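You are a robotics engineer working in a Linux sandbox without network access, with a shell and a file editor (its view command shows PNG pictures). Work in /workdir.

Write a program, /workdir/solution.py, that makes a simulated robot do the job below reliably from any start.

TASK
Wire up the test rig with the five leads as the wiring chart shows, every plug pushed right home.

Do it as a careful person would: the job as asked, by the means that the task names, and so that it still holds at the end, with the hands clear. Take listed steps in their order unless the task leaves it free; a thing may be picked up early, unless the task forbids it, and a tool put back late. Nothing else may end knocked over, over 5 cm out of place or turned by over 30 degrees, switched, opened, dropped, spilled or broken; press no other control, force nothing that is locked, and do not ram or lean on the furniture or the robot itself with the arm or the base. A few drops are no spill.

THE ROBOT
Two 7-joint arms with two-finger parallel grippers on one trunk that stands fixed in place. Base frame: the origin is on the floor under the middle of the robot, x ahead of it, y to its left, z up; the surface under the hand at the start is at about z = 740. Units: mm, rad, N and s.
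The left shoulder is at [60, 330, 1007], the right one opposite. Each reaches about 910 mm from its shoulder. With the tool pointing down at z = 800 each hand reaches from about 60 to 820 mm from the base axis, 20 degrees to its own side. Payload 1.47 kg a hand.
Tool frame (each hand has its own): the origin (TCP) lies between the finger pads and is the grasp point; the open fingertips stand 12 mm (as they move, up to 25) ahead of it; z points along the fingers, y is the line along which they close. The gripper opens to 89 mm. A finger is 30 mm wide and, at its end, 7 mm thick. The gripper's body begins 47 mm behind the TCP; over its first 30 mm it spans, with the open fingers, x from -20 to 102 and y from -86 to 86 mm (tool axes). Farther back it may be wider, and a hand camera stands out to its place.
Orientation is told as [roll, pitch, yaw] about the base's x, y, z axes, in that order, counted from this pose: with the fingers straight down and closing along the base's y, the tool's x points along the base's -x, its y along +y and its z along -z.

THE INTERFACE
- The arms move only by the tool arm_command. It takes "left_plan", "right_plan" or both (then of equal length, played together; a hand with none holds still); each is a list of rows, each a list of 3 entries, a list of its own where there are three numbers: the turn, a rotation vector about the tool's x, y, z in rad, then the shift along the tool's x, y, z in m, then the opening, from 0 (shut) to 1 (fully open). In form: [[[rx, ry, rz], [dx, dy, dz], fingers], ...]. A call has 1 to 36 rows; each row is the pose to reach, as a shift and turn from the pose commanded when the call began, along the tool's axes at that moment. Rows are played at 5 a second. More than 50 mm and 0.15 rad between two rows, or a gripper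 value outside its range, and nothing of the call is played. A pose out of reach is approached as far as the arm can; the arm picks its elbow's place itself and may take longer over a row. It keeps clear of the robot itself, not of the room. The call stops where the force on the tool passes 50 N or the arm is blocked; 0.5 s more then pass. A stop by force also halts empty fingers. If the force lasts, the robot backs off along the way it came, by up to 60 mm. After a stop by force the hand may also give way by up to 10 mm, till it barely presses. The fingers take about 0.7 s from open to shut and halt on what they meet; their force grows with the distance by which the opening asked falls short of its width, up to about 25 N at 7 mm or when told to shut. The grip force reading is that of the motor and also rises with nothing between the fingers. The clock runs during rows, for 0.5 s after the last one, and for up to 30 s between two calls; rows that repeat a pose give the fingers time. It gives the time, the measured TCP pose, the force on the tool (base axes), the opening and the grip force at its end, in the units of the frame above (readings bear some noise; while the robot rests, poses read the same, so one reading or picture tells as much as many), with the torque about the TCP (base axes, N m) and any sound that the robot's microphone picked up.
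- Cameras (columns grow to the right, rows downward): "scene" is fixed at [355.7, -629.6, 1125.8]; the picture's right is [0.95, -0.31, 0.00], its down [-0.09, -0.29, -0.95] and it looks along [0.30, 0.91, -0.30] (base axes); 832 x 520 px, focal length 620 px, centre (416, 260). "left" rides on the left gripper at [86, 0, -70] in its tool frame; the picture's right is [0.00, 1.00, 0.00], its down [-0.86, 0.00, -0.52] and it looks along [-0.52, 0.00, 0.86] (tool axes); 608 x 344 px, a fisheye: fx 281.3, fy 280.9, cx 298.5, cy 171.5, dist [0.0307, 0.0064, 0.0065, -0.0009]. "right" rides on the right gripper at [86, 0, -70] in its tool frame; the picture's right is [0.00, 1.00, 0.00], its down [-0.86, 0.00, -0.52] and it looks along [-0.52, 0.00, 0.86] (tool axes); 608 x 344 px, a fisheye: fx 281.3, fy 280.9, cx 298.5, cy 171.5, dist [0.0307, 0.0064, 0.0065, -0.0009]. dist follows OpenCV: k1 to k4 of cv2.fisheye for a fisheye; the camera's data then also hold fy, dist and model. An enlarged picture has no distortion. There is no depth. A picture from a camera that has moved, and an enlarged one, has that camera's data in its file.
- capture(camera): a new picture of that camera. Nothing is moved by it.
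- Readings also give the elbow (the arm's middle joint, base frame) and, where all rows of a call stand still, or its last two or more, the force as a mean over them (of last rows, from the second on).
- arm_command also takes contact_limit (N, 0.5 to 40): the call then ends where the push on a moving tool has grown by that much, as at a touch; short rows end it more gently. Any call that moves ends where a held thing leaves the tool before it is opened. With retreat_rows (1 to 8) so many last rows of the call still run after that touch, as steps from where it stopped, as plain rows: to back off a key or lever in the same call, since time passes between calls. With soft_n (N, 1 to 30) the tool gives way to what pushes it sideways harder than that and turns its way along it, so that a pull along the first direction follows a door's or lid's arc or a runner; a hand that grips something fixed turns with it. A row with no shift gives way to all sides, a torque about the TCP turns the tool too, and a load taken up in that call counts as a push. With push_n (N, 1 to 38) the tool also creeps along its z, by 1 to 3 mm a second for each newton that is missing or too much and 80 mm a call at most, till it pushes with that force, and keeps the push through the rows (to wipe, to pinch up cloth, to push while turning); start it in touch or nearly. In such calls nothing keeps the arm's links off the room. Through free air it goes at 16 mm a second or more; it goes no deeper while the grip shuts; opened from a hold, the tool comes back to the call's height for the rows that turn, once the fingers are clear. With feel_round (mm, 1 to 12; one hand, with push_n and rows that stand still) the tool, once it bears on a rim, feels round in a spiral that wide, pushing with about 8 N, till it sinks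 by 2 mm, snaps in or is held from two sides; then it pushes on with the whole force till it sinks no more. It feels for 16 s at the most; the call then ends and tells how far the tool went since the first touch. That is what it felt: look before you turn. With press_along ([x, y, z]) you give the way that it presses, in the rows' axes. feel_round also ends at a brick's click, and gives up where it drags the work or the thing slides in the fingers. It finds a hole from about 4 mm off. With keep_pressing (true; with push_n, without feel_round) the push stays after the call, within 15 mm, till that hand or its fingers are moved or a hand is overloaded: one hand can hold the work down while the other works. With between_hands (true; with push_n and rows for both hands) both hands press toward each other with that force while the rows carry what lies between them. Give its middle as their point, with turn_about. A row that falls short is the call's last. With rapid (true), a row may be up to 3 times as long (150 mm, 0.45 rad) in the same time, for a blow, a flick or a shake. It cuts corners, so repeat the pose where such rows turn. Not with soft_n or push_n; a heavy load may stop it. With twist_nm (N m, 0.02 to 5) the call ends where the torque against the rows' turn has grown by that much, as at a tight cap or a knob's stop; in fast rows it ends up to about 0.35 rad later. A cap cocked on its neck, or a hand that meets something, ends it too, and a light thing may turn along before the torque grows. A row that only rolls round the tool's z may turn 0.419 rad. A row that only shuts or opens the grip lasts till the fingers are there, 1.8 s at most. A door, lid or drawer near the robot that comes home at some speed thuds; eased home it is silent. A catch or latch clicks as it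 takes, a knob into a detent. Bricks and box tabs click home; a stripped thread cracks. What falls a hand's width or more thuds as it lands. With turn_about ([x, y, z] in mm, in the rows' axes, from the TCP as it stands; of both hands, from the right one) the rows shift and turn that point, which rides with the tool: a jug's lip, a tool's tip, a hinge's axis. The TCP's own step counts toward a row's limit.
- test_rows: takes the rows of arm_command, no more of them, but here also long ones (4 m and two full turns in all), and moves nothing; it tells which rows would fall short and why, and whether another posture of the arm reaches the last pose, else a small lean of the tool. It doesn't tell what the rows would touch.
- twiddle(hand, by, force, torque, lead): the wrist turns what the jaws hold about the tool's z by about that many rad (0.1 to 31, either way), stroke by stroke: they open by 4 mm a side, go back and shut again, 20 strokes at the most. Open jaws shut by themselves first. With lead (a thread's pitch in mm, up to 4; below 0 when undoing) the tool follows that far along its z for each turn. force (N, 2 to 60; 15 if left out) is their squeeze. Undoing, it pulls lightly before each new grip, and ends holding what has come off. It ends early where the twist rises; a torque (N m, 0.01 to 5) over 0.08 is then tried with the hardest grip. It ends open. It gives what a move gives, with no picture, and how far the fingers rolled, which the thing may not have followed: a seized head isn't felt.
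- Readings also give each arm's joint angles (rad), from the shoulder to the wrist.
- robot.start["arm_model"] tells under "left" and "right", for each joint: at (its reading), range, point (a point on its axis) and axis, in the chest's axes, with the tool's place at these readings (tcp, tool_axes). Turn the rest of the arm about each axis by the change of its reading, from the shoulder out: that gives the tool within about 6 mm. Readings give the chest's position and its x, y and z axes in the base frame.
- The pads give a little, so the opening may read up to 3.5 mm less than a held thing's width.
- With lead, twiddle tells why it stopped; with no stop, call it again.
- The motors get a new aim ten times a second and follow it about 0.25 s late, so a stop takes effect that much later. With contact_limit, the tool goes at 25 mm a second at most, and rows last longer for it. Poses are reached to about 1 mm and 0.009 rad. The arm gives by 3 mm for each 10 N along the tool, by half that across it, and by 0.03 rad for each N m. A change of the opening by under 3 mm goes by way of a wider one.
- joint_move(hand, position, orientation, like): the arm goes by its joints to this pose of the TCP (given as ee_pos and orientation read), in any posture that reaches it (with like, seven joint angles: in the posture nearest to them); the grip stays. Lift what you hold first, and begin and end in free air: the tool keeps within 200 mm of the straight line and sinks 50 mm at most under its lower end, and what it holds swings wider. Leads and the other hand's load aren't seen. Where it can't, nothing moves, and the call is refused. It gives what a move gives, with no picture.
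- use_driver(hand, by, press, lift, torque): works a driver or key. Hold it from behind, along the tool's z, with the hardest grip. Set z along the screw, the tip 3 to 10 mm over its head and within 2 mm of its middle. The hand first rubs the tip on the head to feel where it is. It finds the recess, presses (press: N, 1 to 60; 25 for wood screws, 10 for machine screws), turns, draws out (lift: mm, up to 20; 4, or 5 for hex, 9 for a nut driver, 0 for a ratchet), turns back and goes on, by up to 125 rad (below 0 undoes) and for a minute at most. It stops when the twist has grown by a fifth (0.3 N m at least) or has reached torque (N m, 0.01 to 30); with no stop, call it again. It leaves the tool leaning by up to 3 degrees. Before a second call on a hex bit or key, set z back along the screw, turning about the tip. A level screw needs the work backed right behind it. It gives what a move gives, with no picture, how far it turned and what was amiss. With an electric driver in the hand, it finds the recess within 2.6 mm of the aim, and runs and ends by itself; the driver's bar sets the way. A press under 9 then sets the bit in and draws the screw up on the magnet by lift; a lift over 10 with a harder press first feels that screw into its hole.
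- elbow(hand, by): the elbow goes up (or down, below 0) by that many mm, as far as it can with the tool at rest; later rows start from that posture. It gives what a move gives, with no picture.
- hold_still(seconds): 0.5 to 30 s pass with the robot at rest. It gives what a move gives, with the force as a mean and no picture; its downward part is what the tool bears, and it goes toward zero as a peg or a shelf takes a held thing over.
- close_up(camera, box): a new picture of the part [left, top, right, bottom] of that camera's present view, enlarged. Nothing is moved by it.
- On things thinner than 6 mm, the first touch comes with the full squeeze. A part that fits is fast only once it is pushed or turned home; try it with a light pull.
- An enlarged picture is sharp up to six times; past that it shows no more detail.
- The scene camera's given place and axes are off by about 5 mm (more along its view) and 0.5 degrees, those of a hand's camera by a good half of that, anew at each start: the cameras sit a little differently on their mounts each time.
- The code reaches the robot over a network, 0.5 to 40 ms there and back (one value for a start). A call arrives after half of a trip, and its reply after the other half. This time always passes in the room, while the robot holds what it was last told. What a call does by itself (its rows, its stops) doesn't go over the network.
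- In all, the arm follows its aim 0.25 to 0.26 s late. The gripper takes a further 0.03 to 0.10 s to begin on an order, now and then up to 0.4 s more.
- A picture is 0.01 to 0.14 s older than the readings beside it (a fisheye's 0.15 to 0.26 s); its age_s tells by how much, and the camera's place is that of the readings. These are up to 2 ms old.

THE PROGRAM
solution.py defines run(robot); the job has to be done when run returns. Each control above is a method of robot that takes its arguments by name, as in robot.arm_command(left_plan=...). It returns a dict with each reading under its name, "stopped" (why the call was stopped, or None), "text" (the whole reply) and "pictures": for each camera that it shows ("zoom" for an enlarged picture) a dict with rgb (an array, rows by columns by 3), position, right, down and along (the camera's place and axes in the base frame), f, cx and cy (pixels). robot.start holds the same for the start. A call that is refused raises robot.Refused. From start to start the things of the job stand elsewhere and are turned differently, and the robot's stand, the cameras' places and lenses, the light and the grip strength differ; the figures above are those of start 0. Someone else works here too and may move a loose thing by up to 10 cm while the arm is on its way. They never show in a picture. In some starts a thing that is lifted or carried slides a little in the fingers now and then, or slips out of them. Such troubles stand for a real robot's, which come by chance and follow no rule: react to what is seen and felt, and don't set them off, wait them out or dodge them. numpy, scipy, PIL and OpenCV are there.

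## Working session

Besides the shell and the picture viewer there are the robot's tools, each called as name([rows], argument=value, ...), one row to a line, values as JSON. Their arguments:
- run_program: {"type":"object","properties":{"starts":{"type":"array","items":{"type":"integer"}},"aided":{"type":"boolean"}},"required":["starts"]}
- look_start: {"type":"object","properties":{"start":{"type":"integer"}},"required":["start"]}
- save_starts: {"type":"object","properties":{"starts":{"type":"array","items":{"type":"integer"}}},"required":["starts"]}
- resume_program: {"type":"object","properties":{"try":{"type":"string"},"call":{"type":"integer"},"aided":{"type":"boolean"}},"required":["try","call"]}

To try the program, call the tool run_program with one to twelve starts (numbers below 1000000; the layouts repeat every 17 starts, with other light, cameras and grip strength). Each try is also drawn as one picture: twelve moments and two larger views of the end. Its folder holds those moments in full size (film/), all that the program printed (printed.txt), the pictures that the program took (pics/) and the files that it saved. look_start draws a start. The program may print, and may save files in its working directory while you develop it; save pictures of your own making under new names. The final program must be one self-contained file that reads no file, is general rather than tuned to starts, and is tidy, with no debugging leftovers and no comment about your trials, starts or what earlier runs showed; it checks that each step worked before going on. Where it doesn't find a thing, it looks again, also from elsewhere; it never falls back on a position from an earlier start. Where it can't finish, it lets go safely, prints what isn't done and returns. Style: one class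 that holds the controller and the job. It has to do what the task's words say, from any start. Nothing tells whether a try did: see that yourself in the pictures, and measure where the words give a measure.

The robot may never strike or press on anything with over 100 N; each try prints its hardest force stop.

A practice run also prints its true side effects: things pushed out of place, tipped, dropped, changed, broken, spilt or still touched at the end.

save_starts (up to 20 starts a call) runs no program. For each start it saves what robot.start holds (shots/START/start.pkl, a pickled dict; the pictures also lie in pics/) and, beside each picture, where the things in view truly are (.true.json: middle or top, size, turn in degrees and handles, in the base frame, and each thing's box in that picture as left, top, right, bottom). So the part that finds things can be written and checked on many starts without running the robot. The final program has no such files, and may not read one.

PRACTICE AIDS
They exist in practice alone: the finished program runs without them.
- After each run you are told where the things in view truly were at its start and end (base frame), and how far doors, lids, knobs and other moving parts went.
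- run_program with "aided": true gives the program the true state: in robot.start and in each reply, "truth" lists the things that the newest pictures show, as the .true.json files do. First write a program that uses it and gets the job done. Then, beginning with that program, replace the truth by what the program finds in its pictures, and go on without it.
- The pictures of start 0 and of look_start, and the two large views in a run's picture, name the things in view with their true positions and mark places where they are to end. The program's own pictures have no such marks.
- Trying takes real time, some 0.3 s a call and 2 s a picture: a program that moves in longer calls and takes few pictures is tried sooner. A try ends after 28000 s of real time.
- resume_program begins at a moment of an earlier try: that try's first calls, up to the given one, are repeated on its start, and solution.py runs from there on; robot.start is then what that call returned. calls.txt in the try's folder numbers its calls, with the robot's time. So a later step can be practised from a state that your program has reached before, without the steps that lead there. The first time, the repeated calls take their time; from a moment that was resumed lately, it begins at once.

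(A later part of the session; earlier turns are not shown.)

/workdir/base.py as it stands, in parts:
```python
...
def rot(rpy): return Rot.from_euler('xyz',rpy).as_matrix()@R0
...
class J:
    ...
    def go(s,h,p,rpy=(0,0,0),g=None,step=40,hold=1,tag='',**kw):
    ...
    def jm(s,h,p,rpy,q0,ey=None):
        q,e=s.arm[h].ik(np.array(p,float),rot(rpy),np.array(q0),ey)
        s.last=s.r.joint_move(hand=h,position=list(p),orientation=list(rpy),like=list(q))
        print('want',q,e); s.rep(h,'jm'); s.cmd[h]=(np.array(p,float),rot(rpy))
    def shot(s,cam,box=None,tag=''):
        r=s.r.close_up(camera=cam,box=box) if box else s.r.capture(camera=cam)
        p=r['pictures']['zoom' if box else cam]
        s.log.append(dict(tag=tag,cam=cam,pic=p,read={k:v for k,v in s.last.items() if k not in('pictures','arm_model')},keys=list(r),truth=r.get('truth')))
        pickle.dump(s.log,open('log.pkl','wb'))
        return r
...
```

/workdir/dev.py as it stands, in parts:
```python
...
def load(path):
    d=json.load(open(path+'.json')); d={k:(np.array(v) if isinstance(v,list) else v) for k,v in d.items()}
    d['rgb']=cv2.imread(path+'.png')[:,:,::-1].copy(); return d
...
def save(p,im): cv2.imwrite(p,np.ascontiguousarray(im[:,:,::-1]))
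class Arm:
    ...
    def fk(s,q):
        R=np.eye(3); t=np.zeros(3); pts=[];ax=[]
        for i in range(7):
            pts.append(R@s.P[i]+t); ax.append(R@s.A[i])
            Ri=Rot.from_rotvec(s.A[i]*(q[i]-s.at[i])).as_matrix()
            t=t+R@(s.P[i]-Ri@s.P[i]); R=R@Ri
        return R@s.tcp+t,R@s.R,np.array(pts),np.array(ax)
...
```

```bash
cd /workdir; sed 's/ q \[.*\] e \[[^]]*\]//' runs/006_start0/printed.txt | head -40; python3 - <<'E'
from dev import *
L=pickle.load(open('runs/006_start0/log.pkl','rb'))
ims=[e['pic']['rgb'] for e in L if e['cam']=='left' and 'dist' not in e['pic']]
print([e['tag'] for e in L if e['cam']=='left' and 'dist' not in e['pic']])
ims=ims[:3]+ims[4:]
save('tmp/a.png',np.vstack([np.hstack(ims[:3]),np.hstack(ims[3:6])]))
ims=[e['pic']['rgb'] for e in L if e['cam']=='scene' and e['tag']!='sc']+[cv2.resize([e['pic']['rgb'] for e in L if e['cam']=='left' and 'dist' in e['pic']][1],(832,470))]
ims=[cv2.copyMakeBorder(i,0,520-i.shape[0],0,832-i.shape[1],0) for i in ims]
save('tmp/b.png',np.vstack([np.hstack(ims[:2]),np.hstack(ims[2:])]))
E
```

```text
 t 3.0 right [300.4, -399.9, 1148.7] [0.001, 0.0, 0.0] F [-0.6, 0.4, 1.5] T [-0.01, 0.0, -0.04] o 88.9 0.1 None
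want [ 1.21  0.61 -1.31  1.98  0.75  0.95  2.69] 3.7616489756335873e-07
jm t 9.9 left [600.0, 299.9, 900.4] [0.0, -0.15, 0.002] F [0.6, 0.2, 0.2] T [0.02, 0.02, 0.0] o 88.7 0.1 None
 t 12.0 left [628.1, 284.2, 797.7] [-0.002, -0.15, -0.037] F [-0.1, 0.2, 1.2] T [0.0, 0.05, 0.01] o 32.1 0.0 None
fine t 13.3 left [630.6, 285.5, 798.8] [-0.002, -0.15, -0.037] F [0.2, 0.4, -0.8] T [-0.02, 0.01, -0.03] o 32.1 0.0 None
fine t 14.6 left [630.6, 285.4, 797.7] [-0.002, -0.15, -0.037] F [0.5, -0.5, -0.2] T [-0.04, 0.02, -0.01] o 32.1 0.1 None
fine t 15.9 left [630.8, 286.3, 798.9] [-0.002, -0.15, -0.037] F [0.4, -0.8, -0.4] T [-0.01, -0.04, 0.04] o 32.1 0.1 None
 t 18.7 left [630.6, 286.6, 768.4] [-0.002, -0.15, -0.037] F [0.0, -0.1, -0.1] T [0.01, -0.01, -0.01] o 32.1 0.0 None
fine t 20.0 left [630.5, 285.6, 768.4] [-0.002, -0.15, -0.037] F [-0.4, -0.5, 0.1] T [-0.04, 0.01, 0.0] o 32.1 0.0 None
fine t 21.3 left [630.4, 285.7, 767.5] [-0.002, -0.15, -0.037] F [0.5, -0.2, 0.0] T [0.02, -0.04, 0.02] o 32.1 0.0 None
fine t 22.6 left [630.2, 284.8, 768.4] [-0.002, -0.15, -0.037] F [0.4, 0.6, -0.2] T [-0.02, 0.01, 0.02] o 32.1 0.0 None
close t 24.4 left [630.2, 284.7, 768.5] [-0.002, -0.15, -0.037] F [0.3, 0.2, -0.5] T [-0.02, 0.01, -0.01] o 20.2 24.8 None
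lift t 26.5 left [629.9, 284.7, 795.0] [-0.002, -0.15, -0.037] F [0.2, -0.1, -0.1] T [-0.04, 0.01, -0.02] o 20.1 25.6 None
[('orange m', [645.0, 349.0, 746.0], -92.0, 90), ('orange m', [643.0, 284.0, 773.0], -92.0, 90)]
front t 29.3 left [644.7, 211.6, 795.3] [-0.002, -0.15, -0.002] F [-0.2, 0.4, 0.0] T [0.01, 0.01, -0.04] o 20.1 24.7 None
[('orange m', [647.0, 345.0, 746.0], -59.0, 90), ('orange m', [658.0, 211.0, 773.0], -90.0, 90)]
near t 31.7 left [666.5, 211.1, 794.3] [-0.002, -0.15, -0.002] F [0.1, -0.5, 0.0] T [0.02, 0.02, 0.01] o 20.1 24.7 None
fine t 33.0 left [666.5, 211.1, 795.4] [-0.002, -0.15, -0.002] F [-0.8, 0.0, -0.5] T [-0.02, -0.01, 0.03] o 20.1 24.8 None
fine t 34.3 left [667.0, 212.3, 795.2] [-0.002, -0.15, -0.002] F [-0.4, -0.7, 0.0] T [0.02, 0.02, -0.01] o 20.1 24.7 None
fine t 35.6 left [666.4, 211.2, 795.3] [-0.002, -0.15, -0.002] F [0.6, -0.2, -1.0] T [-0.04, 0.0, 0.01] o 20.1 24.7 None
push t 36.8 left [667.2, 210.7, 795.1] [-0.002, -0.15, -0.002] F [0.2, 0.3, 0.0] T [-0.02, -0.02, 0.03] o 20.1 24.7 None
push t 37.9 left [667.9, 210.8, 795.4] [-0.002, -0.15, -0.002] F [0.4, 0.3, 0.4] T [0.04, 0.02, 0.01] o 20.1 24.9 None
push t 39.0 left [669.3, 211.3, 796.4] [-0.002, -0.153, -0.002] F [-0.5, -1.2, 1.7] T [-0.03, -0.04, 0.01] o 20.1 24.7 None
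push t 40.1 left [670.1, 211.3, 796.3] [-0.002, -0.152, -0.002] F [-2.2, -0.3, 2.8] T [-0.01, -0.04, 0.0] o 20.1 25.2 None
push t 41.3 left [671.3, 211.4, 796.4] [-0.002, -0.15, -0.002] F [-3.8, -0.2, 3.0] T [-0.01, -0.07, 0.03] o 20.1 25.4 None
push t 42.4 left [671.6, 211.3, 796.5] [-0.002, -0.148, -0.002] F [-5.9, -0.2, 3.9] T [-0.04, 0.01, 0.0] o 20.1 24.5 None
push t 43.5 left [671.6, 211.3, 796.6] [-0.002, -0.147, -0.002] F [-4.6, -1.0, 3.1] T [-0.04, 0.03, -0.02] o 20.1 25.0 None
push t 44.6 left [672.3, 211.2, 796.6] [-0.002, -0.147, -0.004] F [-6.2, -0.1, 2.6] T [0.02, 0.05, 0.0] o 20.1 24.8 None
push t 45.7 left [673.0, 211.1, 796.4] [-0.002, -0.147, -0.002] F [-7.4, -0.6, 3.9] T [-0.01, 0.06, -0.02] o 20.1 25.1 None
push t 46.8 left [673.9, 211.2, 796.4] [-0.003, -0.145, -0.004] F [-11.8, -0.1, 5.7] T [-0.03, 0.04, 0.04] o 20.1 25.0 None
push t 47.9 left [674.1, 211.2, 796.5] [-0.002, -0.141, -0.004] F [-11.5, -0.8, 4.4] T [-0.01, 0.14, -0.03] o 20.1 24.9 None
push t 49.1 left [674.1, 211.3, 796.5] [-0.002, -0.141, -0.004] F [-10.1, -0.6, 4.4] T [-0.04, 0.13, -0.01] o 20.1 25.0 None
push t 50.2 left [676.1, 211.1, 796.5] [-0.002, -0.143, -0.004] F [-8.6, -1.3, 3.8] T [0.01, 0.09, 0.0] o 20.1 24.7 None
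push t 51.3 left [676.9, 211.2, 796.5] [-0.003, -0.143, -0.004] F [-8.9, -1.1, 3.8] T [0.0, 0.1, -0.04] o 20.1 24.9 None
    > heard: snap
push t 52.4 left [677.7, 211.4, 796.5] [-0.003, -0.143, -0.004] F [-9.4, 0.0, 3.9] T [-0.03, 0.07, -0.04] o 20.1 24.6 None
push t 53.5 left [678.2, 211.4, 796.6] [-0.002, -0.14, -0.004] F [-11.9, -0.3, 5.0] T [-0.02, 0.13, 0.03] o 20.1 25.1 None
push t 54.6 left [678.2, 211.4, 796.6] [-0.002, -0.14, -0.004] F [-13.2, -0.7, 5.9] T [0.0, 0.16, 0.0] o 20.1 24.7 None
push t 55.7 left [678.2, 211.3, 796.6] [-0.002, -0.138, -0.004] F [-17.5, 0.0, 7.3] T [0.05, 0.13, 0.02] o 20.1 25.0 None
push t 56.9 left [678.4, 211.0, 796.5] [-0.002, -0.136, -0.002] F [-20.5, 1.2, 8.7] T [0.02, 0.19, 0.01] o 20.1 24.9 None
['hover', 'down', 'closed', 'lift', 'front', 'near', 'in']
```

View /workdir/tmp/a.png

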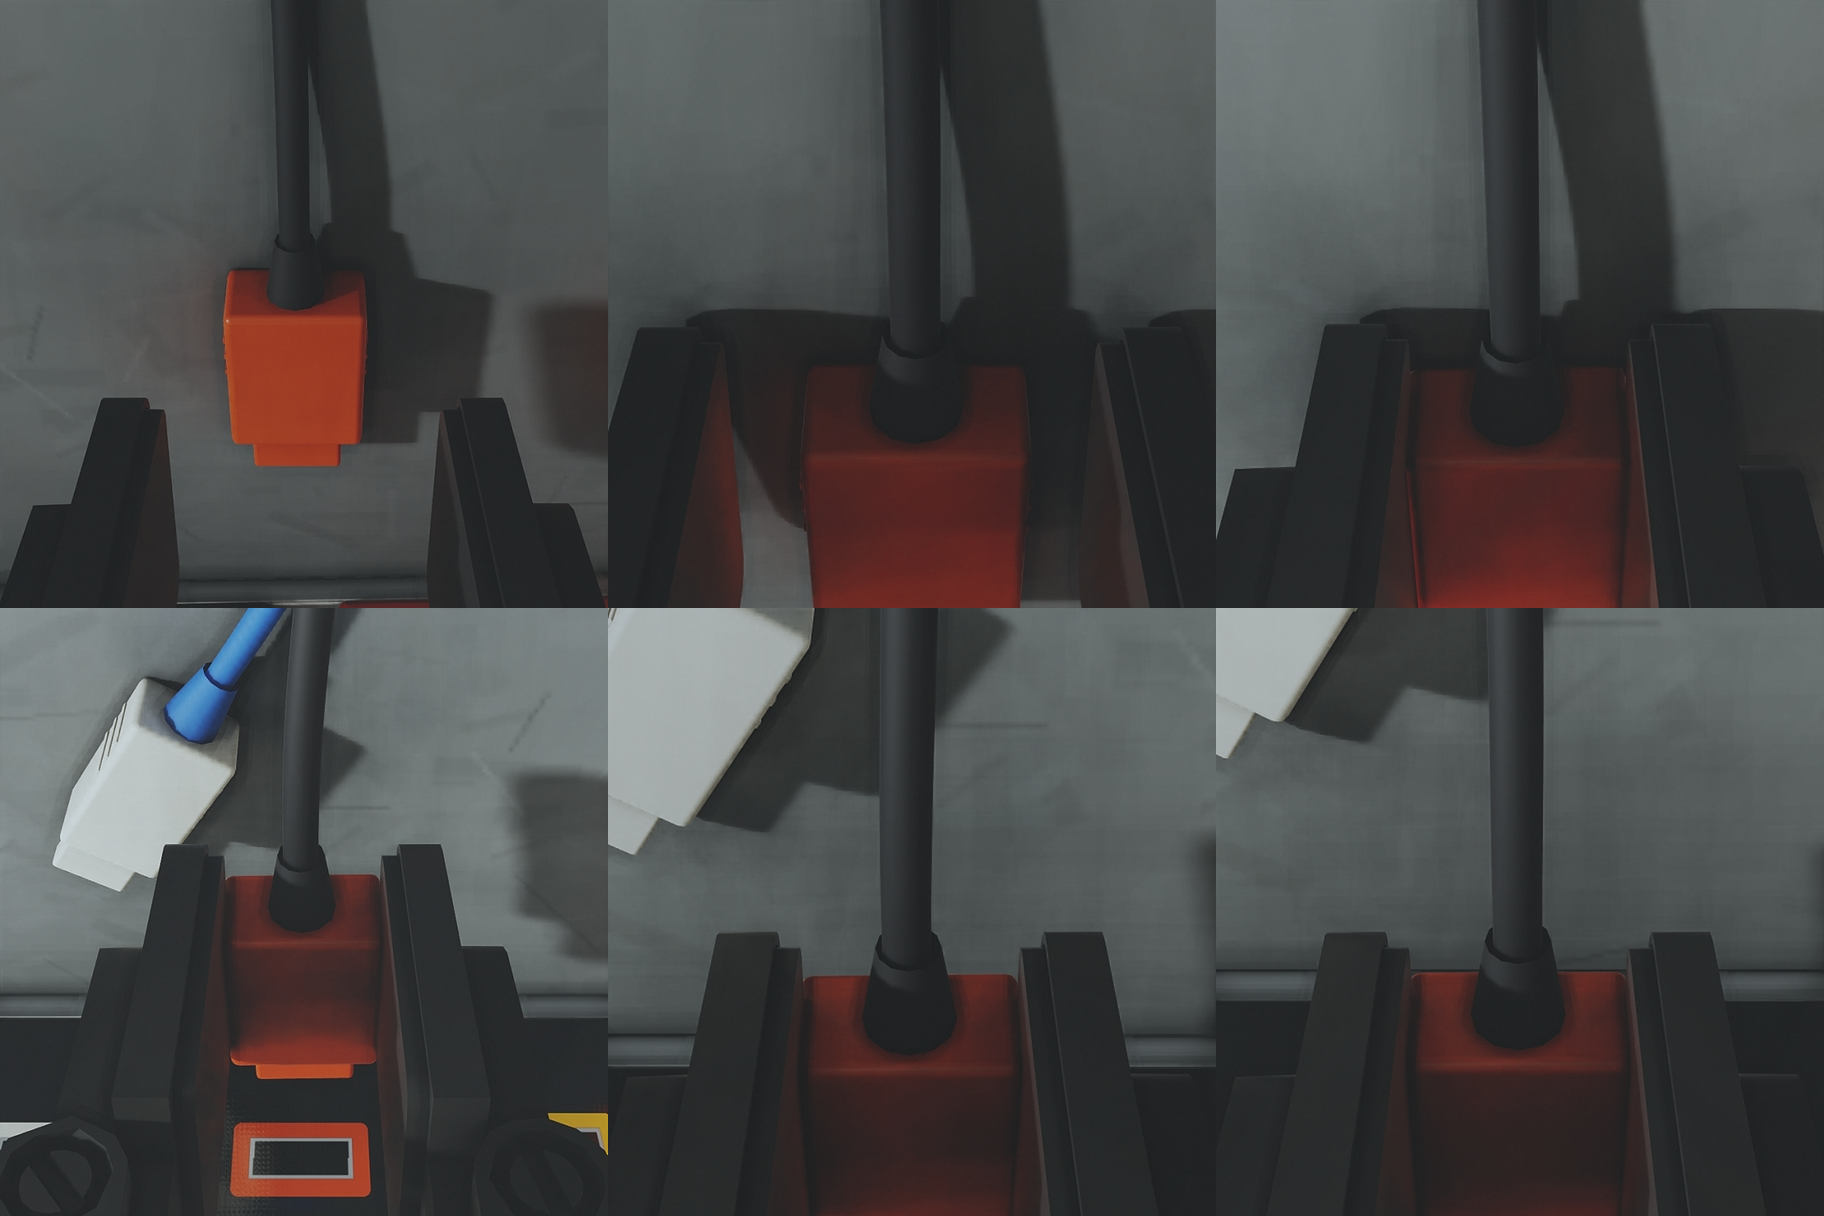

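View /workdir/tmp/b.png

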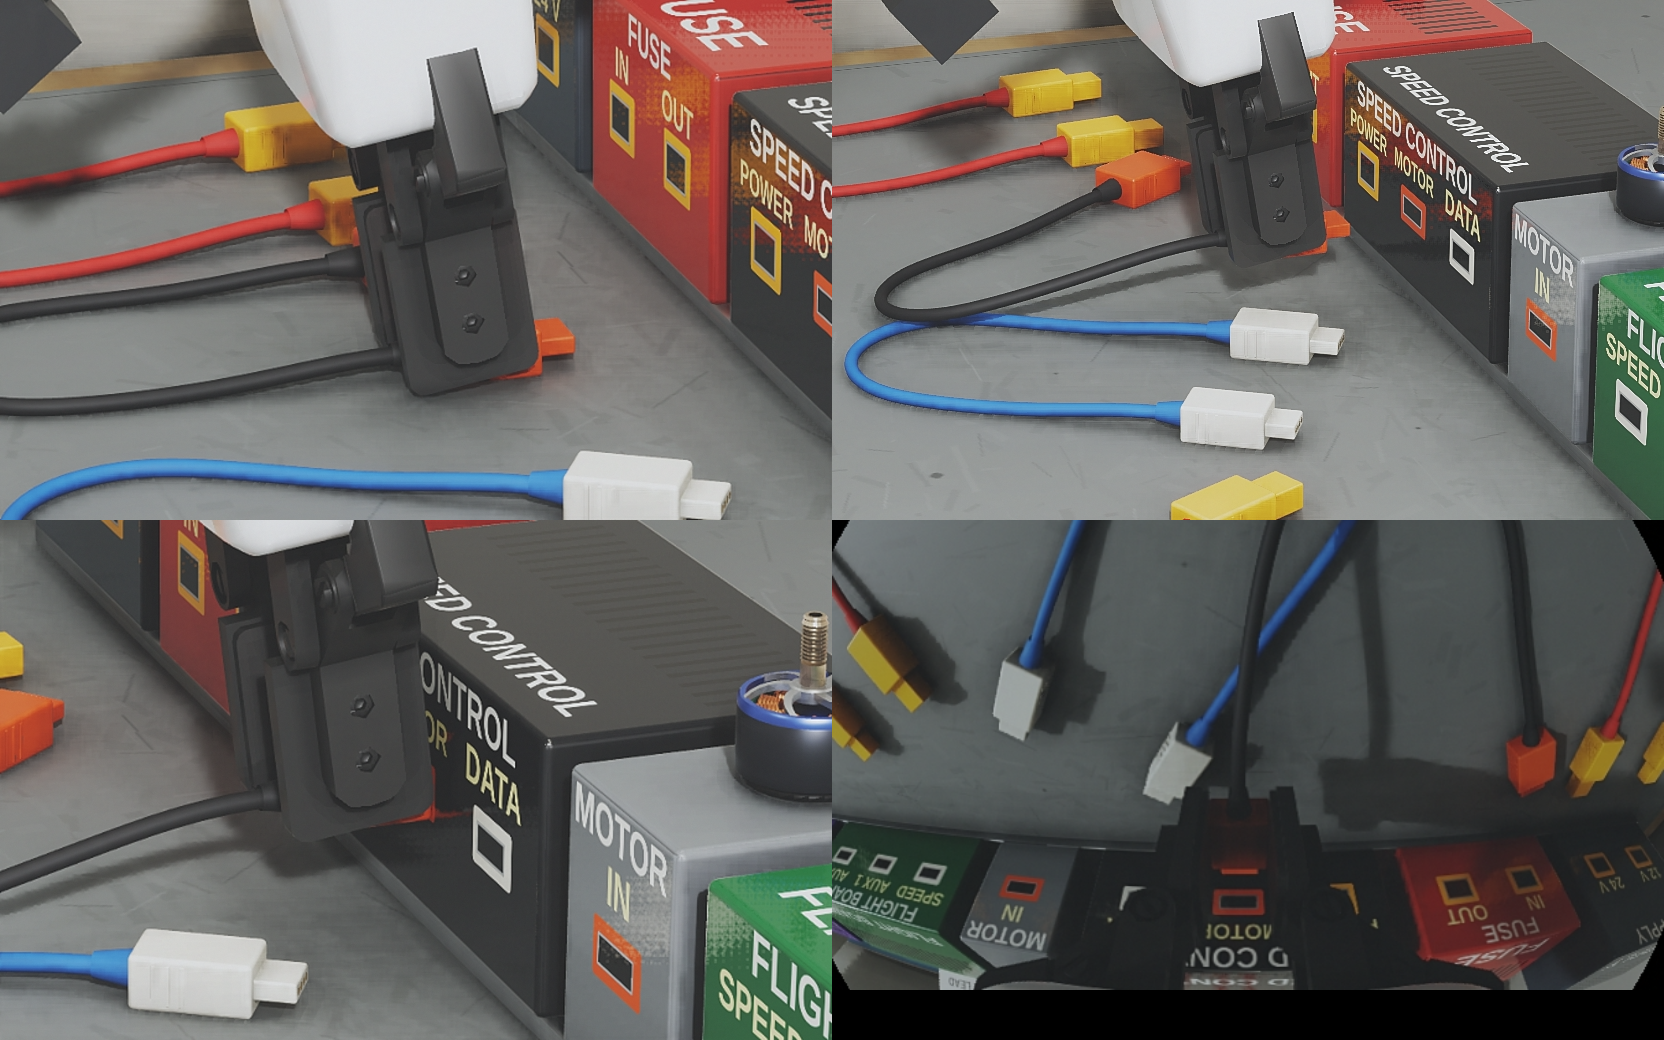

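```bash
cd /workdir; cat base.py > solution.py; cat >> solution.py <<'E'
def run(robot):
    j=J(robot); ph=0.15; h='left'
    def truth(tag=''):
        r=j.shot('scene',[280,150,680,450],tag='sc'); print('   TRUTH',tag,[(t['name'][:1],t['centre'],t.get('yaw')+90,t.get('tilt'),t['foot_top_z']) for t in r['truth'] if 'plug' in t['name']])
    j.go('right',[300,-400,1150])
    j.jm('left',[560,100,900],(0,-ph,0),[0.5,0.3,0,2,0,0.8,-2.6],280)
    yaw=np.radians(25); ax=np.array([np.cos(yaw),np.sin(yaw),0])
    tz=741.2+25*np.cos(ph)+15*np.sin(ph); zg=(tz-746.5)/np.cos(ph)
    R=rot((0,-ph,yaw)); G=np.array([594,74,746.5])-11.5*ax
    T=G-R[:,2]*zg
    j.go(h,T+[0,0,30],(0,-ph,yaw),g=0.36,hold=5)
    j.go(h,T,(0,-ph,yaw),step=8,hold=2,contact_limit=6)
    j.go(h,j.cmd[h][0],(0,-ph,yaw),g=0,hold=2,tag='close')
    for dz in [40,80,130,180,230]:
        j.go(h,T+[0,0,dz],(0,-ph,yaw),step=15,hold=4,tag='lift'); truth(dz)
    j.shot(h)
    j.go(h,[640,300,T[2]+230],(0,-ph,0),step=15,hold=4,tag='over'); truth('over')
    for dz in [180,130,80,30]:
        j.go(h,[620,250,T[2]+dz],(0,-ph,0),step=15,hold=4,tag='low'); truth(dz)
    j.shot(h)
    j.go(h,[520,100,T[2]+30],(0,-ph,0),step=15,hold=4,tag='drag'); truth('drag')
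    j.go(h,[620,-20,T[2]+30],(0,-ph,0),step=15,hold=4,tag='drag'); truth('drag')
E
```

```text
(no output)
```

run_program(starts=[0], aided=true)

```text
start 0: the program ran to its end; ended at 42 s after 31 calls; force stops 0; side effects: rg lead1 a is still touched; picture: runs/007_start0/film.png
truly, at the start (base frame, mm): red power lead middle [555.0, 410.0, 743.0]; yellow power plug middle [639.0, 451.0, 746.0], turned -84.0 degrees; yellow power plug middle [646.0, 387.0, 746.0], turned -84.0 degrees; red power lead middle [528.0, 8.0, 743.0]; yellow power plug middle [594.0, 74.0, 746.0], turned -65.0 degrees; yellow power plug middle [621.0, 16.0, 746.0], turned -65.0 degrees; black motor lead middle [558.0, 320.0, 743.0]; orange motor plug middle [645.0, 349.0, 746.0], turned -92.0 degrees; orange motor plug middle [643.0, 285.0, 746.0], turned -92.0 degrees; blue signal lead middle [558.0, 205.0, 743.0]; white signal plug middle [648.0, 186.0, 746.0], turned -122.0 degrees; white signal plug middle [614.0, 132.0, 746.0], turned -122.0 degrees; blue signal lead middle [566.0, -148.0, 743.0]; white signal plug middle [640.0, -93.0, 746.0], turned -73.0 degrees; white signal plug middle [658.0, -154.0, 746.0], turned -73.0 degrees; flight controller middle [518.0, -260.0, 744.0], turned 0.0 degrees
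truly, at the end (base frame, mm): red power lead middle [555.0, 410.0, 743.0]; yellow power plug middle [639.0, 451.0, 746.0], turned -84.0 degrees; yellow power plug middle [646.0, 387.0, 746.0], turned -84.0 degrees; red power lead middle [544.0, 45.0, 762.0]; yellow power plug middle [634.0, -20.0, 777.0], turned -90.0 degrees; yellow power plug middle [575.0, 162.0, 746.0], turned -35.0 degrees; black motor lead middle [558.0, 320.0, 743.0]; orange motor plug middle [645.0, 349.0, 746.0], turned -92.0 degrees; orange motor plug middle [643.0, 285.0, 746.0], turned -92.0 degrees; blue signal lead middle [553.0, 201.0, 743.0]; white signal plug middle [647.0, 187.0, 746.0], turned -124.0 degrees; white signal plug middle [600.0, 119.0, 746.0], turned -123.0 degrees; blue signal lead middle [566.0, -148.0, 743.0]; white signal plug middle [640.0, -93.0, 746.0], turned -73.0 degrees; white signal plug middle [658.0, -154.0, 746.0], turned -73.0 degrees; propeller duct middle [630.0, -253.0, 753.0], turned -90.0 degrees
52.0]), ('w', [614.0, 132.0, 746.0], -32.0, 90, [740.0, 752.0]), ('w', [640.0, -93.0, 746.0], 17.0, 90, [740.0, 752.0]), ('w', [658.0, -154.0, 746.0], 17.0, 90, [740.0, 752.0])]
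low t 34.0 left [619.8, 249.5, 799.0] [0.001, -0.148, -0.002] F [-0.4, -0.4, 0.6] T [-0.03, 0.0, -0.01] o 16.7 25.8 q [0.021, 0.461, 0.131, 1.991, -0.154, 0.55, -2.885] e [237.3, 318.5, 1244.4] None
   TRUTH 30 [('y', [639.0, 451.0, 746.0], 6.0, 90, [740.0, 753.0]), ('y', [646.0, 387.0, 746.0], 6.0, 90, [740.0, 753.0]), ('y', [635.0, 250.0, 777.0], 0.0, 94, [769.0, 784.0]), ('y', [616.0, 164.0, 747.0], -16.0, 90, [740.0, 753.0]), ('o', [645.0, 349.0, 746.0], -2.0, 90, [740.0, 752.0]), ('o', [643.0, 285.0, 746.0], -2.0, 90, [740.0, 752.0]), ('w', [647.0, 187.0, 746.0], -34.0, 90, [740.0, 752.0]), ('w', [614.0, 132.0, 746.0], -32.0, 90, [740.0, 752.0]), ('w', [640.0, -93.0, 746.0], 17.0, 90, [740.0, 752.0]), ('w', [658.0, -154.0, 746.0], 17.0, 90, [740.0, 752.0])]
drag t 38.0 left [520.4, 101.4, 798.7] [0.001, -0.148, -0.002] F [-0.3, -0.6, 0.1] T [0.02, 0.02, -0.01] o 16.7 24.7 q [0.295, 0.337, 0.178, 2.187, -0.262, 0.506, -2.461] e [194.9, 277.1, 1266.6] None
   TRUTH drag [('y', [639.0, 451.0, 746.0], 6.0, 90, [740.0, 753.0]), ('y', [646.0, 387.0, 746.0], 6.0, 90, [740.0, 753.0]), ('y', [535.0, 101.0, 776.0], 0.0, 94, [769.0, 784.0]), ('y', [575.0, 162.0, 746.0], 55.0, 90, [740.0, 753.0]), ('o', [645.0, 349.0, 746.0], -2.0, 90, [740.0, 752.0]), ('o', [643.0, 285.0, 746.0], -2.0, 90, [740.0, 752.0]), ('w', [647.0, 187.0, 746.0], -34.0, 90, [740.0, 752.0]), ('w', [600.0, 119.0, 746.0], -33.0, 90, [740.0, 752.0]), ('w', [640.0, -93.0, 746.0], 17.0, 90, [740.0, 752.0]), ('w', [658.0, -154.0, 746.0], 17.0, 90, [740.0, 752.0])]
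drag t 41.5 left [619.1, -19.7, 799.7] [0.0, -0.154, -0.002] F [0.0, -0.4, -0.3] T [0.0, 0.01, -0.01] o 16.7 24.9 q [0.461, 0.749, 0.155, 1.497, -0.267, 0.787, -2.396] e [269.7, 216.7, 1185.6] None
   TRUTH drag [('y', [639.0, 451.0, 746.0], 6.0, 90, [740.0, 753.0]), ('y', [646.0, 387.0, 746.0], 6.0, 90, [740.0, 753.0]), ('y', [634.0, -20.0, 777.0], 0.0, 94, [769.0, 785.0]), ('y', [575.0, 162.0, 746.0], 55.0, 90, [740.0, 753.0]), ('o', [645.0, 349.0, 746.0], -2.0, 90, [740.0, 752.0]), ('o', [643.0, 285.0, 746.0], -2.0, 90, [740.0, 752.0]), ('w', [647.0, 187.0, 746.0], -34.0, 90, [740.0, 752.0]), ('w', [600.0, 119.0, 746.0], -33.0, 90, [740.0, 752.0]), ('w', [640.0, -93.0, 746.0], 17.0, 90, [740.0, 752.0]), ('w', [658.0, -154.0, 746.0], 17.0, 90, [740.0, 752.0])]
```

```bash
cd /workdir; grep -v TRUTH runs/007_start0/printed.txt | cut -c1-230 | head -12; python3 - <<'E'
from dev import *
L=pickle.load(open('runs/007_start0/log.pkl','rb'))
for e in L:
    if e['tag']=='sc': print([(t['centre'],t['yaw']+90,t['tilt'],t['foot_top_z']) for t in e['truth'] if 'yellow' in t['name']][2:])
ims=[cv2.resize(e['pic']['rgb'][:,70:762],(456,342),interpolation=cv2.INTER_AREA) for e in L if e['cam']=='scene']
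save('tmp/a.png',np.vstack([np.hstack(ims[i*4:i*4+4]) for i in range(3)]))
E
```

```text
 t 3.0 right [300.4, -399.9, 1148.7] [0.001, 0.0, 0.0] F [-0.6, 0.4, 1.5] T [-0.01, 0.0, -0.04] o 88.9 0.1 q [0.59, -0.85, -0.436, 2.094, -0.333, 1.834, -2.937] e [-83.1, -454.2, 1237.8] None
want [ 0.4   0.24  0.06  1.97 -0.11  0.79 -2.62] 1.606031537416759e-07
jm t 4.6 left [559.9, 99.5, 900.2] [0.002, -0.143, 0.0] F [0.7, 0.1, 0.2] T [0.03, 0.03, 0.0] o 88.7 0.1 q [0.391, 0.248, 0.065, 1.965, -0.11, 0.803, -2.618] e [172.6, 279.1, 1278.6] None
 t 7.0 left [580.1, 66.1, 797.9] [0.0, -0.148, 0.435] F [-0.1, 0.2, 1.2] T [0.0, 0.05, 0.01] o 32.1 0.0 q [0.513, 0.534, -0.014, 1.85, -0.18, 0.675, -2.07] e [229.5, 234.8, 1230.2] None
 t 9.1 left [580.5, 67.1, 768.6] [0.0, -0.148, 0.435] F [-0.3, 0.9, 1.2] T [0.01, 0.0, 0.02] o 32.1 0.2 q [0.511, 0.592, -0.016, 1.854, -0.192, 0.616, -2.056] e [244.1, 228.8, 1218.2] None
close t 10.4 left [580.6, 67.1, 768.7] [0.0, -0.148, 0.435] F [0.5, -0.5, 0.1] T [-0.04, 0.02, -0.01] o 17.4 25.1 q [0.511, 0.592, -0.016, 1.854, -0.192, 0.616, -2.056] e [244.1, 228.8, 1218.2] None
lift t 12.3 left [580.8, 67.1, 807.9] [0.0, -0.148, 0.435] F [0.2, 0.6, 0.2] T [0.0, 0.01, -0.01] o 17.4 24.3 q [0.501, 0.517, -0.002, 1.845, -0.185, 0.698, -2.07] e [229.7, 236.2, 1237.7] None
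lift t 14.2 left [580.8, 68.9, 848.5] [0.0, -0.148, 0.435] F [-0.1, 0.1, -1.0] T [0.0, 0.0, 0.01] o 17.4 24.7 q [0.489, 0.445, 0.012, 1.827, -0.176, 0.787, -2.089] e [213.5, 249.0, 1248.1] None
lift t 16.4 left [580.8, 67.7, 898.2] [0.0, -0.148, 0.435] F [0.0, -0.4, -0.4] T [-0.02, 0.0, -0.02] o 17.4 25.2 q [0.482, 0.377, 0.026, 1.775, -0.164, 0.908, -2.105] e [197.9, 253.3, 1260.9] None
lift t 18.5 left [580.3, 68.0, 947.9] [0.0, -0.148, 0.435] F [0.3, 0.3, 0.3] T [0.01, 0.03, 0.02] o 17.4 24.3 q [0.475, 0.325, 0.038, 1.703, -0.155, 1.031, -2.122] e [188.4, 263.1, 1266.5] None
lift t 20.6 left [580.4, 68.9, 997.9] [0.0, -0.148, 0.435] F [0.6, 0.1, 0.2] T [-0.01, 0.0, -0.02] o 17.4 25.0 q [0.469, 0.295, 0.047, 1.602, -0.147, 1.161, -2.14] e [181.3, 266.7, 1272.1] None
over t 25.2 left [641.8, 300.1, 998.1] [0.004, -0.15, 0.005] F [-0.6, 0.1, -1.0] T [0.0, -0.02, -0.01] o 17.4 24.7 q [-0.047, 0.25, 0.115, 1.681, -0.047, 1.063, -3.053] e [184.3, 330.0, 1278.1] None
[([595.0, 73.0, 786.0], 24.0, 90, [779.0, 792.0]), ([621.0, 16.0, 747.0], 25.0, 90, [740.0, 753.0])]
[([594.0, 75.0, 826.0], 25.0, 90, [819.0, 833.0]), ([624.0, 13.0, 750.0], 16.0, 85, [739.0, 762.0])]
[([594.0, 74.0, 876.0], 25.0, 90, [869.0, 883.0]), ([624.0, 11.0, 752.0], -13.0, 73, [736.0, 768.0])]
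[([594.0, 74.0, 926.0], 25.0, 90, [919.0, 932.0]), ([583.0, 5.0, 757.0], -63.0, 50, [737.0, 777.0])]
[([594.0, 75.0, 975.0], 25.0, 90, [969.0, 982.0]), ([524.0, 1.0, 760.0], 267.0, 16, [739.0, 782.0])]
[([657.0, 300.0, 976.0], 0.0, 90, [969.0, 982.0]), ([562.0, 240.0, 760.0], 230.0, 25, [738.0, 782.0])]
[([635.0, 251.0, 927.0], 0.0, 94, [919.0, 935.0]), ([557.0, 228.0, 759.0], -81.0, 34, [738.0, 780.0])]
[([634.0, 250.0, 876.0], 0.0, 94, [868.0, 883.0]), ([568.0, 222.0, 757.0], -31.0, 50, [736.0, 777.0])]
[([635.0, 250.0, 825.0], 0.0, 94, [817.0, 833.0]), ([568.0, 222.0, 757.0], -31.0, 50, [736.0, 777.0])]
[([635.0, 250.0, 777.0], 0.0, 94, [769.0, 784.0]), ([616.0, 164.0, 747.0], -16.0, 90, [740.0, 753.0])]
[([535.0, 101.0, 776.0], 0.0, 94, [769.0, 784.0]), ([575.0, 162.0, 746.0], 55.0, 90, [740.0, 753.0])]
[([634.0, -20.0, 777.0], 0.0, 94, [769.0, 785.0]), ([575.0, 162.0, 746.0], 55.0, 90, [740.0, 753.0])]
```

View /workdir/tmp/a.png

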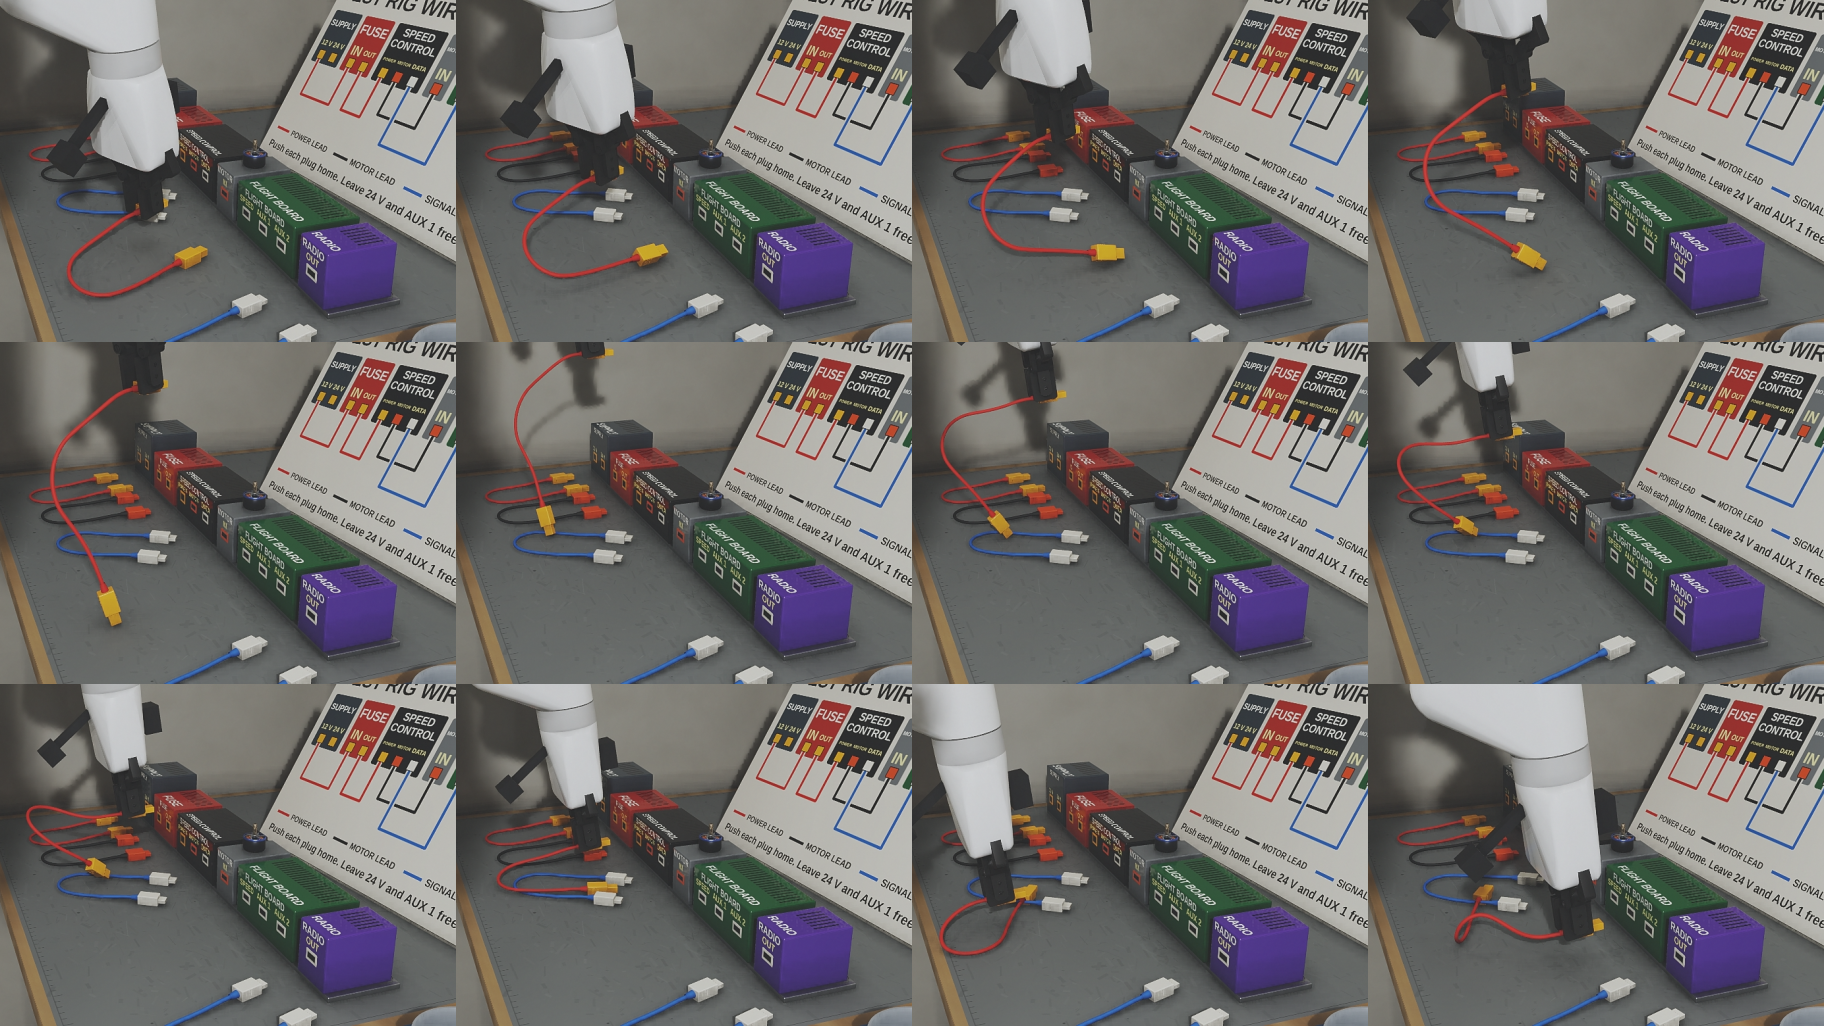

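```bash
cd /workdir; cat > iktest.py <<'E'
from dev import *
import re
np.set_printoptions(precision=2,suppress=True,linewidth=170)
d=pickle.load(open('shots/0/start.pkl','rb'))
A={h:Arm(d['arm_model'][h]) for h in('left','right')}
def sim(arm,q,p,R,W,n=30):
    q=np.array(q); p0,Ra,_,_=arm.fk(q); rv=Rot.from_matrix(R@Ra.T).as_rotvec()
    for k in list(range(1,n+1))+[n,n]:
        pt=p0+(p-p0)*k/n; Rt=Rot.from_rotvec(rv*k/n).as_matrix()@Ra
        a,b,pts,ax=arm.fk(q)
        J=np.vstack([np.cross(ax,a-pts).T/1000,ax.T]); e=np.r_[(pt-a)/1000,Rot.from_matrix(Rt@b.T).as_rotvec()]
        w=W.copy(); dq=w*(np.linalg.pinv(J*w)@e)
        hit=(q+dq>arm.rng[:,1])|(q+dq<arm.rng[:,0])
        if hit.any():
            fix=np.where(hit,np.clip(q+dq,*arm.rng.T)-q,0); w[hit]=0
            dq=fix+w*(np.linalg.pinv(J*w,rcond=1e-3)@(e-J@fix))
        q=q+dq
    return q
for run in ['004_start0','005_start0','007_start0']:
  prev={}
  for l in open(f'runs/{run}/printed.txt'):
    m=re.search(r'(left|right) (\[.*?\]) (\[.*?\]) F.* q (\[.*?\]) e (\[.*?\])',l)
    if not m or 'still' in l: continue
    h=m[1]; p,o,q,e=[np.array(eval(m[i])) for i in range(2,6)]
    if h in prev and not l.startswith('jm') and np.abs(prev[h]-q).max()>0.08:
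        qs=sim(A[h],prev[h],p,rot(o),np.ones(7))
        print(h,p,'dq',q-prev[h],'err',qs-q, (A[h].fk(qs)[2][3]-e)[1].round())
    prev[h]=q
E
python3 iktest.py
```

```text
left [658.9 438.9 870.9] dq [ 0.51  0.85 -0.55 -0.34 -0.58 -0.46  0.23] err [-0.05  0.01  0.05 -0.   -0.04  0.    0.03] 8.0
left [660.7 349.3 873. ] dq [ 0.54 -0.05 -0.41  0.04  0.2  -0.03  0.04] err [ 0.01 -0.   -0.01 -0.    0.01 -0.   -0.01] -2.0
left [659.1 258.9 871.6] dq [ 0.59  0.06 -0.46 -0.02  0.24  0.03  0.  ] err [ 0.02  0.01 -0.02 -0.    0.02  0.01 -0.01] -2.0
left [660.3 170.7 869.2] dq [ 0.39  0.18 -0.3  -0.11  0.26  0.1  -0.  ] err [ 0.01  0.01 -0.01 -0.    0.01  0.01 -0.01] 0.0
left [659.5  81.  870.7] dq [ 0.26  0.29 -0.28 -0.18  0.32  0.22  0.  ] err [ 0.01  0.01 -0.02 -0.    0.02  0.01 -0.01] -2.0
left [600.2 120.1 840.5] dq [ 0.21 -0.13 -0.02  0.4   0.11 -0.32 -0.16] err [ 0.01  0.01 -0.01 -0.    0.02  0.01 -0.01] -1.0
left [601.4 212.1 840.6] dq [-0.11 -0.1  -0.01  0.11  0.07 -0.05 -0.25] err [-0.01 -0.01  0.01  0.   -0.01 -0.01  0.01] 2.0
left [601.1 300.5 840.1] dq [-0.17 -0.08  0.02  0.05  0.04 -0.02 -0.23] err [ 0.01  0.01 -0.01 -0.    0.01  0.01 -0.01] -2.0
left [600.8 389.7 839.8] dq [-0.22 -0.02  0.02 -0.02  0.05  0.05 -0.23] err [-0.01 -0.01  0.01  0.   -0.01 -0.    0.  ] 2.0
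left [689.9 399.9 900.8] dq [-0.33  0.31 -0.02 -0.72 -0.33  0.68  0.69] err [ 0.01  0.01 -0.01 -0.    0.01  0.   -0.  ] -2.0
left [689.9 301.  899.6] dq [ 0.11 -0.07  0.09  0.02 -0.05 -0.03 -0.43] err [-0.01 -0.    0.01 -0.   -0.01 -0.    0.  ] 0.0
left [690.2 197.1 897.7] dq [ 0.24  0.67 -0.77 -0.14  0.75  0.54  0.61] err [ 0.04 -0.11  0.14 -0.   -0.14 -0.11 -0.01] -3.0
left [560.6 200.3 900.8] dq [ 0.34  0.02 -0.07  0.5  -0.12  0.11 -0.46] err [-0.  0. -0. -0.  0.  0.  0.] -0.0
left [559.7 200.2 900. ] dq [ 0.02 -0.06  0.04  0.   -0.05 -0.06 -1.19] err [-0.  0. -0. -0.  0.  0.  0.] -1.0
left [ 501.   330.6 1001.4] dq [-0.16 -0.04 -0.27  0.1  -0.19  0.2   0.85] err [ 0. -0.  0.  0. -0. -0.  0.] 0.0
right [660.8 -91.6 872. ] dq [ 0.17  0.9   0.12 -0.61 -0.1  -0.56  0.38] err [ 0.01  0.   -0.01  0.    0.01 -0.   -0.01] 0.0
right [660.5 -10.3 871.3] dq [ 0.11  0.12  0.02 -0.2  -0.04  0.1   0.13] err [ 0.01  0.   -0.02 -0.    0.01 -0.   -0.01] 0.0
right [660.8  70.5 871.3] dq [ 0.11  0.17 -0.02 -0.3   0.01  0.14  0.08] err [-0.01  0.    0.02 -0.   -0.02  0.    0.01] -4.0
right [601.6  31.  839.6] dq [ 0.08 -0.24 -0.09  0.54 -0.16 -0.36  0.18] err [ 0.01 -0.   -0.01  0.    0.01 -0.   -0.01] 1.0
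right [599.3 -49.  839.1] dq [-0.11 -0.13 -0.    0.22 -0.02 -0.11 -0.09] err [ 0.01 -0.   -0.01  0.    0.01 -0.   -0.01] 0.0
left [659.4 438.  870.1] dq [-0.56  0.16  0.39 -0.12  0.27 -0.18 -0.34] err [ 0.01  0.01 -0.01 -0.    0.01  0.01 -0.01] -2.0
left [661.  348.6 872.3] dq [ 0.2  -0.02 -0.02  0.04 -0.04 -0.05  0.18] err [ 0.01  0.01 -0.01 -0.    0.01  0.01 -0.  ] -1.0
left [659.1 258.5 871.1] dq [ 0.18  0.04 -0.03 -0.01 -0.01 -0.01  0.18] err [-0.01 -0.01  0.01  0.   -0.01 -0.01  0.01] -2.0
left [660.9 169.5 870.5] dq [ 0.1   0.06  0.02 -0.09 -0.03  0.03  0.19] err [ 0.    0.01 -0.01  0.    0.01  0.   -0.  ] -3.0
left [659.8  80.6 870.9] dq [ 0.08  0.12 -0.03 -0.15  0.03  0.09  0.16] err [ 0.01  0.01 -0.01 -0.    0.01  0.01 -0.01] -4.0
left [639.6 121.  841. ] dq [ 0.1  -0.06  0.03  0.29  0.15 -0.33 -0.18] err [ 0.01  0.   -0.01 -0.    0.01  0.01 -0.  ] 1.0
left [640.4 212.5 840.1] dq [-0.12 -0.1   0.01  0.11  0.09 -0.06 -0.27] err [-0.01 -0.01  0.01  0.   -0.01 -0.01  0.01] 3.0
left [639.9 301.3 839.9] dq [-0.17 -0.08  0.03  0.05  0.05 -0.01 -0.24] err [ 0.01  0.01 -0.01 -0.    0.01  0.01 -0.01] -3.0
left [639.4 390.5 839.5] dq [-0.2  -0.01  0.01 -0.02  0.06  0.06 -0.22] err [-0.01 -0.01  0.01  0.   -0.01 -0.01  0.  ] 5.0
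left [688.9 400.9 900.6] dq [-0.23  0.24 -0.1  -0.61 -0.43  0.69  0.73] err [ 0.    0.01 -0.01 -0.    0.01  0.01 -0.  ] 0.0
left [689.9 300.4 900.4] dq [ 0.11 -0.07  0.09  0.02 -0.05 -0.03 -0.43] err [-0.   -0.01  0.01  0.   -0.01 -0.01  0.  ] -0.0
left [691.5 201.8 899.6] dq [ 0.22  0.7  -0.82 -0.14  0.8   0.58  0.61] err [ 0.    0.03 -0.03 -0.    0.03  0.03 -0.01] -2.0
left [560.5 199.3 900.8] dq [ 0.35  0.04 -0.06  0.5  -0.12  0.12 -0.47] err [-0.  0. -0.  0.  0. -0.  0.] 0.0
right [ 299.9 -399.8 1148.3] dq [ 0.36 -0.48 -0.29 -0.24 -0.28  0.65  0.09] err [-0.23  0.07  0.09  0.01  0.09 -0.05 -0.14] 46.0
left [560.4 200.2 900.7] dq [ 0.02 -0.05  0.03  0.01 -0.04 -0.05 -1.2 ] err [-0.    0.01 -0.   -0.    0.01  0.01  0.  ] 0.0
left [ 500.5  328.2 1000.6] dq [-0.17 -0.06 -0.25  0.1  -0.2   0.18  0.84] err [ 0.01 -0.01  0.    0.   -0.   -0.01  0.  ] 1.0
right [ 500.4 -199.8  998.8] dq [ 0.34  0.8  -0.22 -0.09  0.31 -0.66  0.09] err [-0.09  0.    0.09  0.    0.01 -0.   -0.01] -1.0
right [660.9 -90.1 870.2] dq [-0.09  0.65  0.12 -0.29  0.32 -0.53 -0.07] err [-0. -0.  0.  0. -0. -0. -0.] 2.0
right [661.5  -8.9 869.9] dq [ 0.06  0.13  0.01 -0.21  0.    0.1   0.13] err [-0.01 -0.    0.01  0.   -0.01 -0.    0.  ] -1.0
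right [659.1  71.8 869.9] dq [ 0.01  0.15  0.05 -0.28 -0.03  0.13  0.14] err [ 0.02  0.01 -0.03 -0.    0.03  0.   -0.01] 1.0
right [640.3  30.4 839.8] dq [ 0.15 -0.12 -0.1   0.43 -0.02 -0.39  0.  ] err [-0.02 -0.01  0.02  0.   -0.03 -0.01  0.02] -5.0
right [639.7 -48.7 839.3] dq [-0.06 -0.13 -0.    0.22  0.01 -0.13 -0.13] err [-0.   -0.    0.   -0.   -0.01 -0.    0.01] -1.0
left [580.1  66.1 797.9] dq [ 0.12  0.29 -0.08 -0.11 -0.07 -0.13  0.55] err [ 0.02  0.   -0.02 -0.    0.01  0.   -0.01] -2.0
left [580.8  67.1 807.9] dq [-0.01 -0.07  0.01 -0.01  0.01  0.08 -0.01] err [ 0.01  0.   -0.01 -0.    0.01  0.   -0.  ] 2.0
left [580.8  68.9 848.5] dq [-0.01 -0.07  0.01 -0.02  0.01  0.09 -0.02] err [ 0.01  0.   -0.01 -0.    0.    0.   -0.  ] -2.0
left [580.8  67.7 898.2] dq [-0.01 -0.07  0.01 -0.05  0.01  0.12 -0.02] err [ 0.01  0.   -0.01 -0.    0.    0.   -0.  ] 2.0
left [580.3  68.  947.9] dq [-0.01 -0.05  0.01 -0.07  0.01  0.12 -0.02] err [ 0.01  0.   -0.01 -0.    0.    0.   -0.  ] -1.0
left [580.4  68.9 997.9] dq [-0.01 -0.03  0.01 -0.1   0.01  0.13 -0.02] err [ 0.01  0.   -0.01 -0.    0.    0.   -0.  ] -0.0
left [641.8 300.1 998.1] dq [-0.52 -0.04  0.07  0.08  0.1  -0.1  -0.91] err [ 0.01 -0.   -0.01 -0.    0.    0.   -0.  ] -1.0
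left [620.2 250.7 949.4] dq [ 0.06 -0.02  0.03  0.17 -0.03 -0.14  0.1 ] err [ 0.  0. -0. -0.  0.  0. -0.] -2.0
left [619.3 250.1 898. ] dq [ 0.    0.06 -0.    0.07 -0.02 -0.13  0.02] err [ 0. -0. -0.  0.  0.  0. -0.] -0.0
left [619.5 250.1 847.2] dq [ 0.    0.08 -0.01  0.05 -0.03 -0.12  0.02] err [ 0.    0.   -0.01  0.    0.   -0.   -0.01] 1.0
left [619.8 249.5 799. ] dq [ 0.01  0.09 -0.01  0.02 -0.03 -0.11  0.02] err [ 0.    0.   -0.    0.    0.01 -0.   -0.  ] 0.0
left [520.4 101.4 798.7] dq [ 0.27 -0.12  0.05  0.2  -0.11 -0.04  0.42] err [ 0.02 -0.   -0.02  0.    0.01 -0.   -0.01] -0.0
left [619.1 -19.7 799.7] dq [ 0.17  0.41 -0.02 -0.69 -0.01  0.28  0.06] err [-0.01  0.    0.01  0.   -0.01  0.    0.01] 2.0
```

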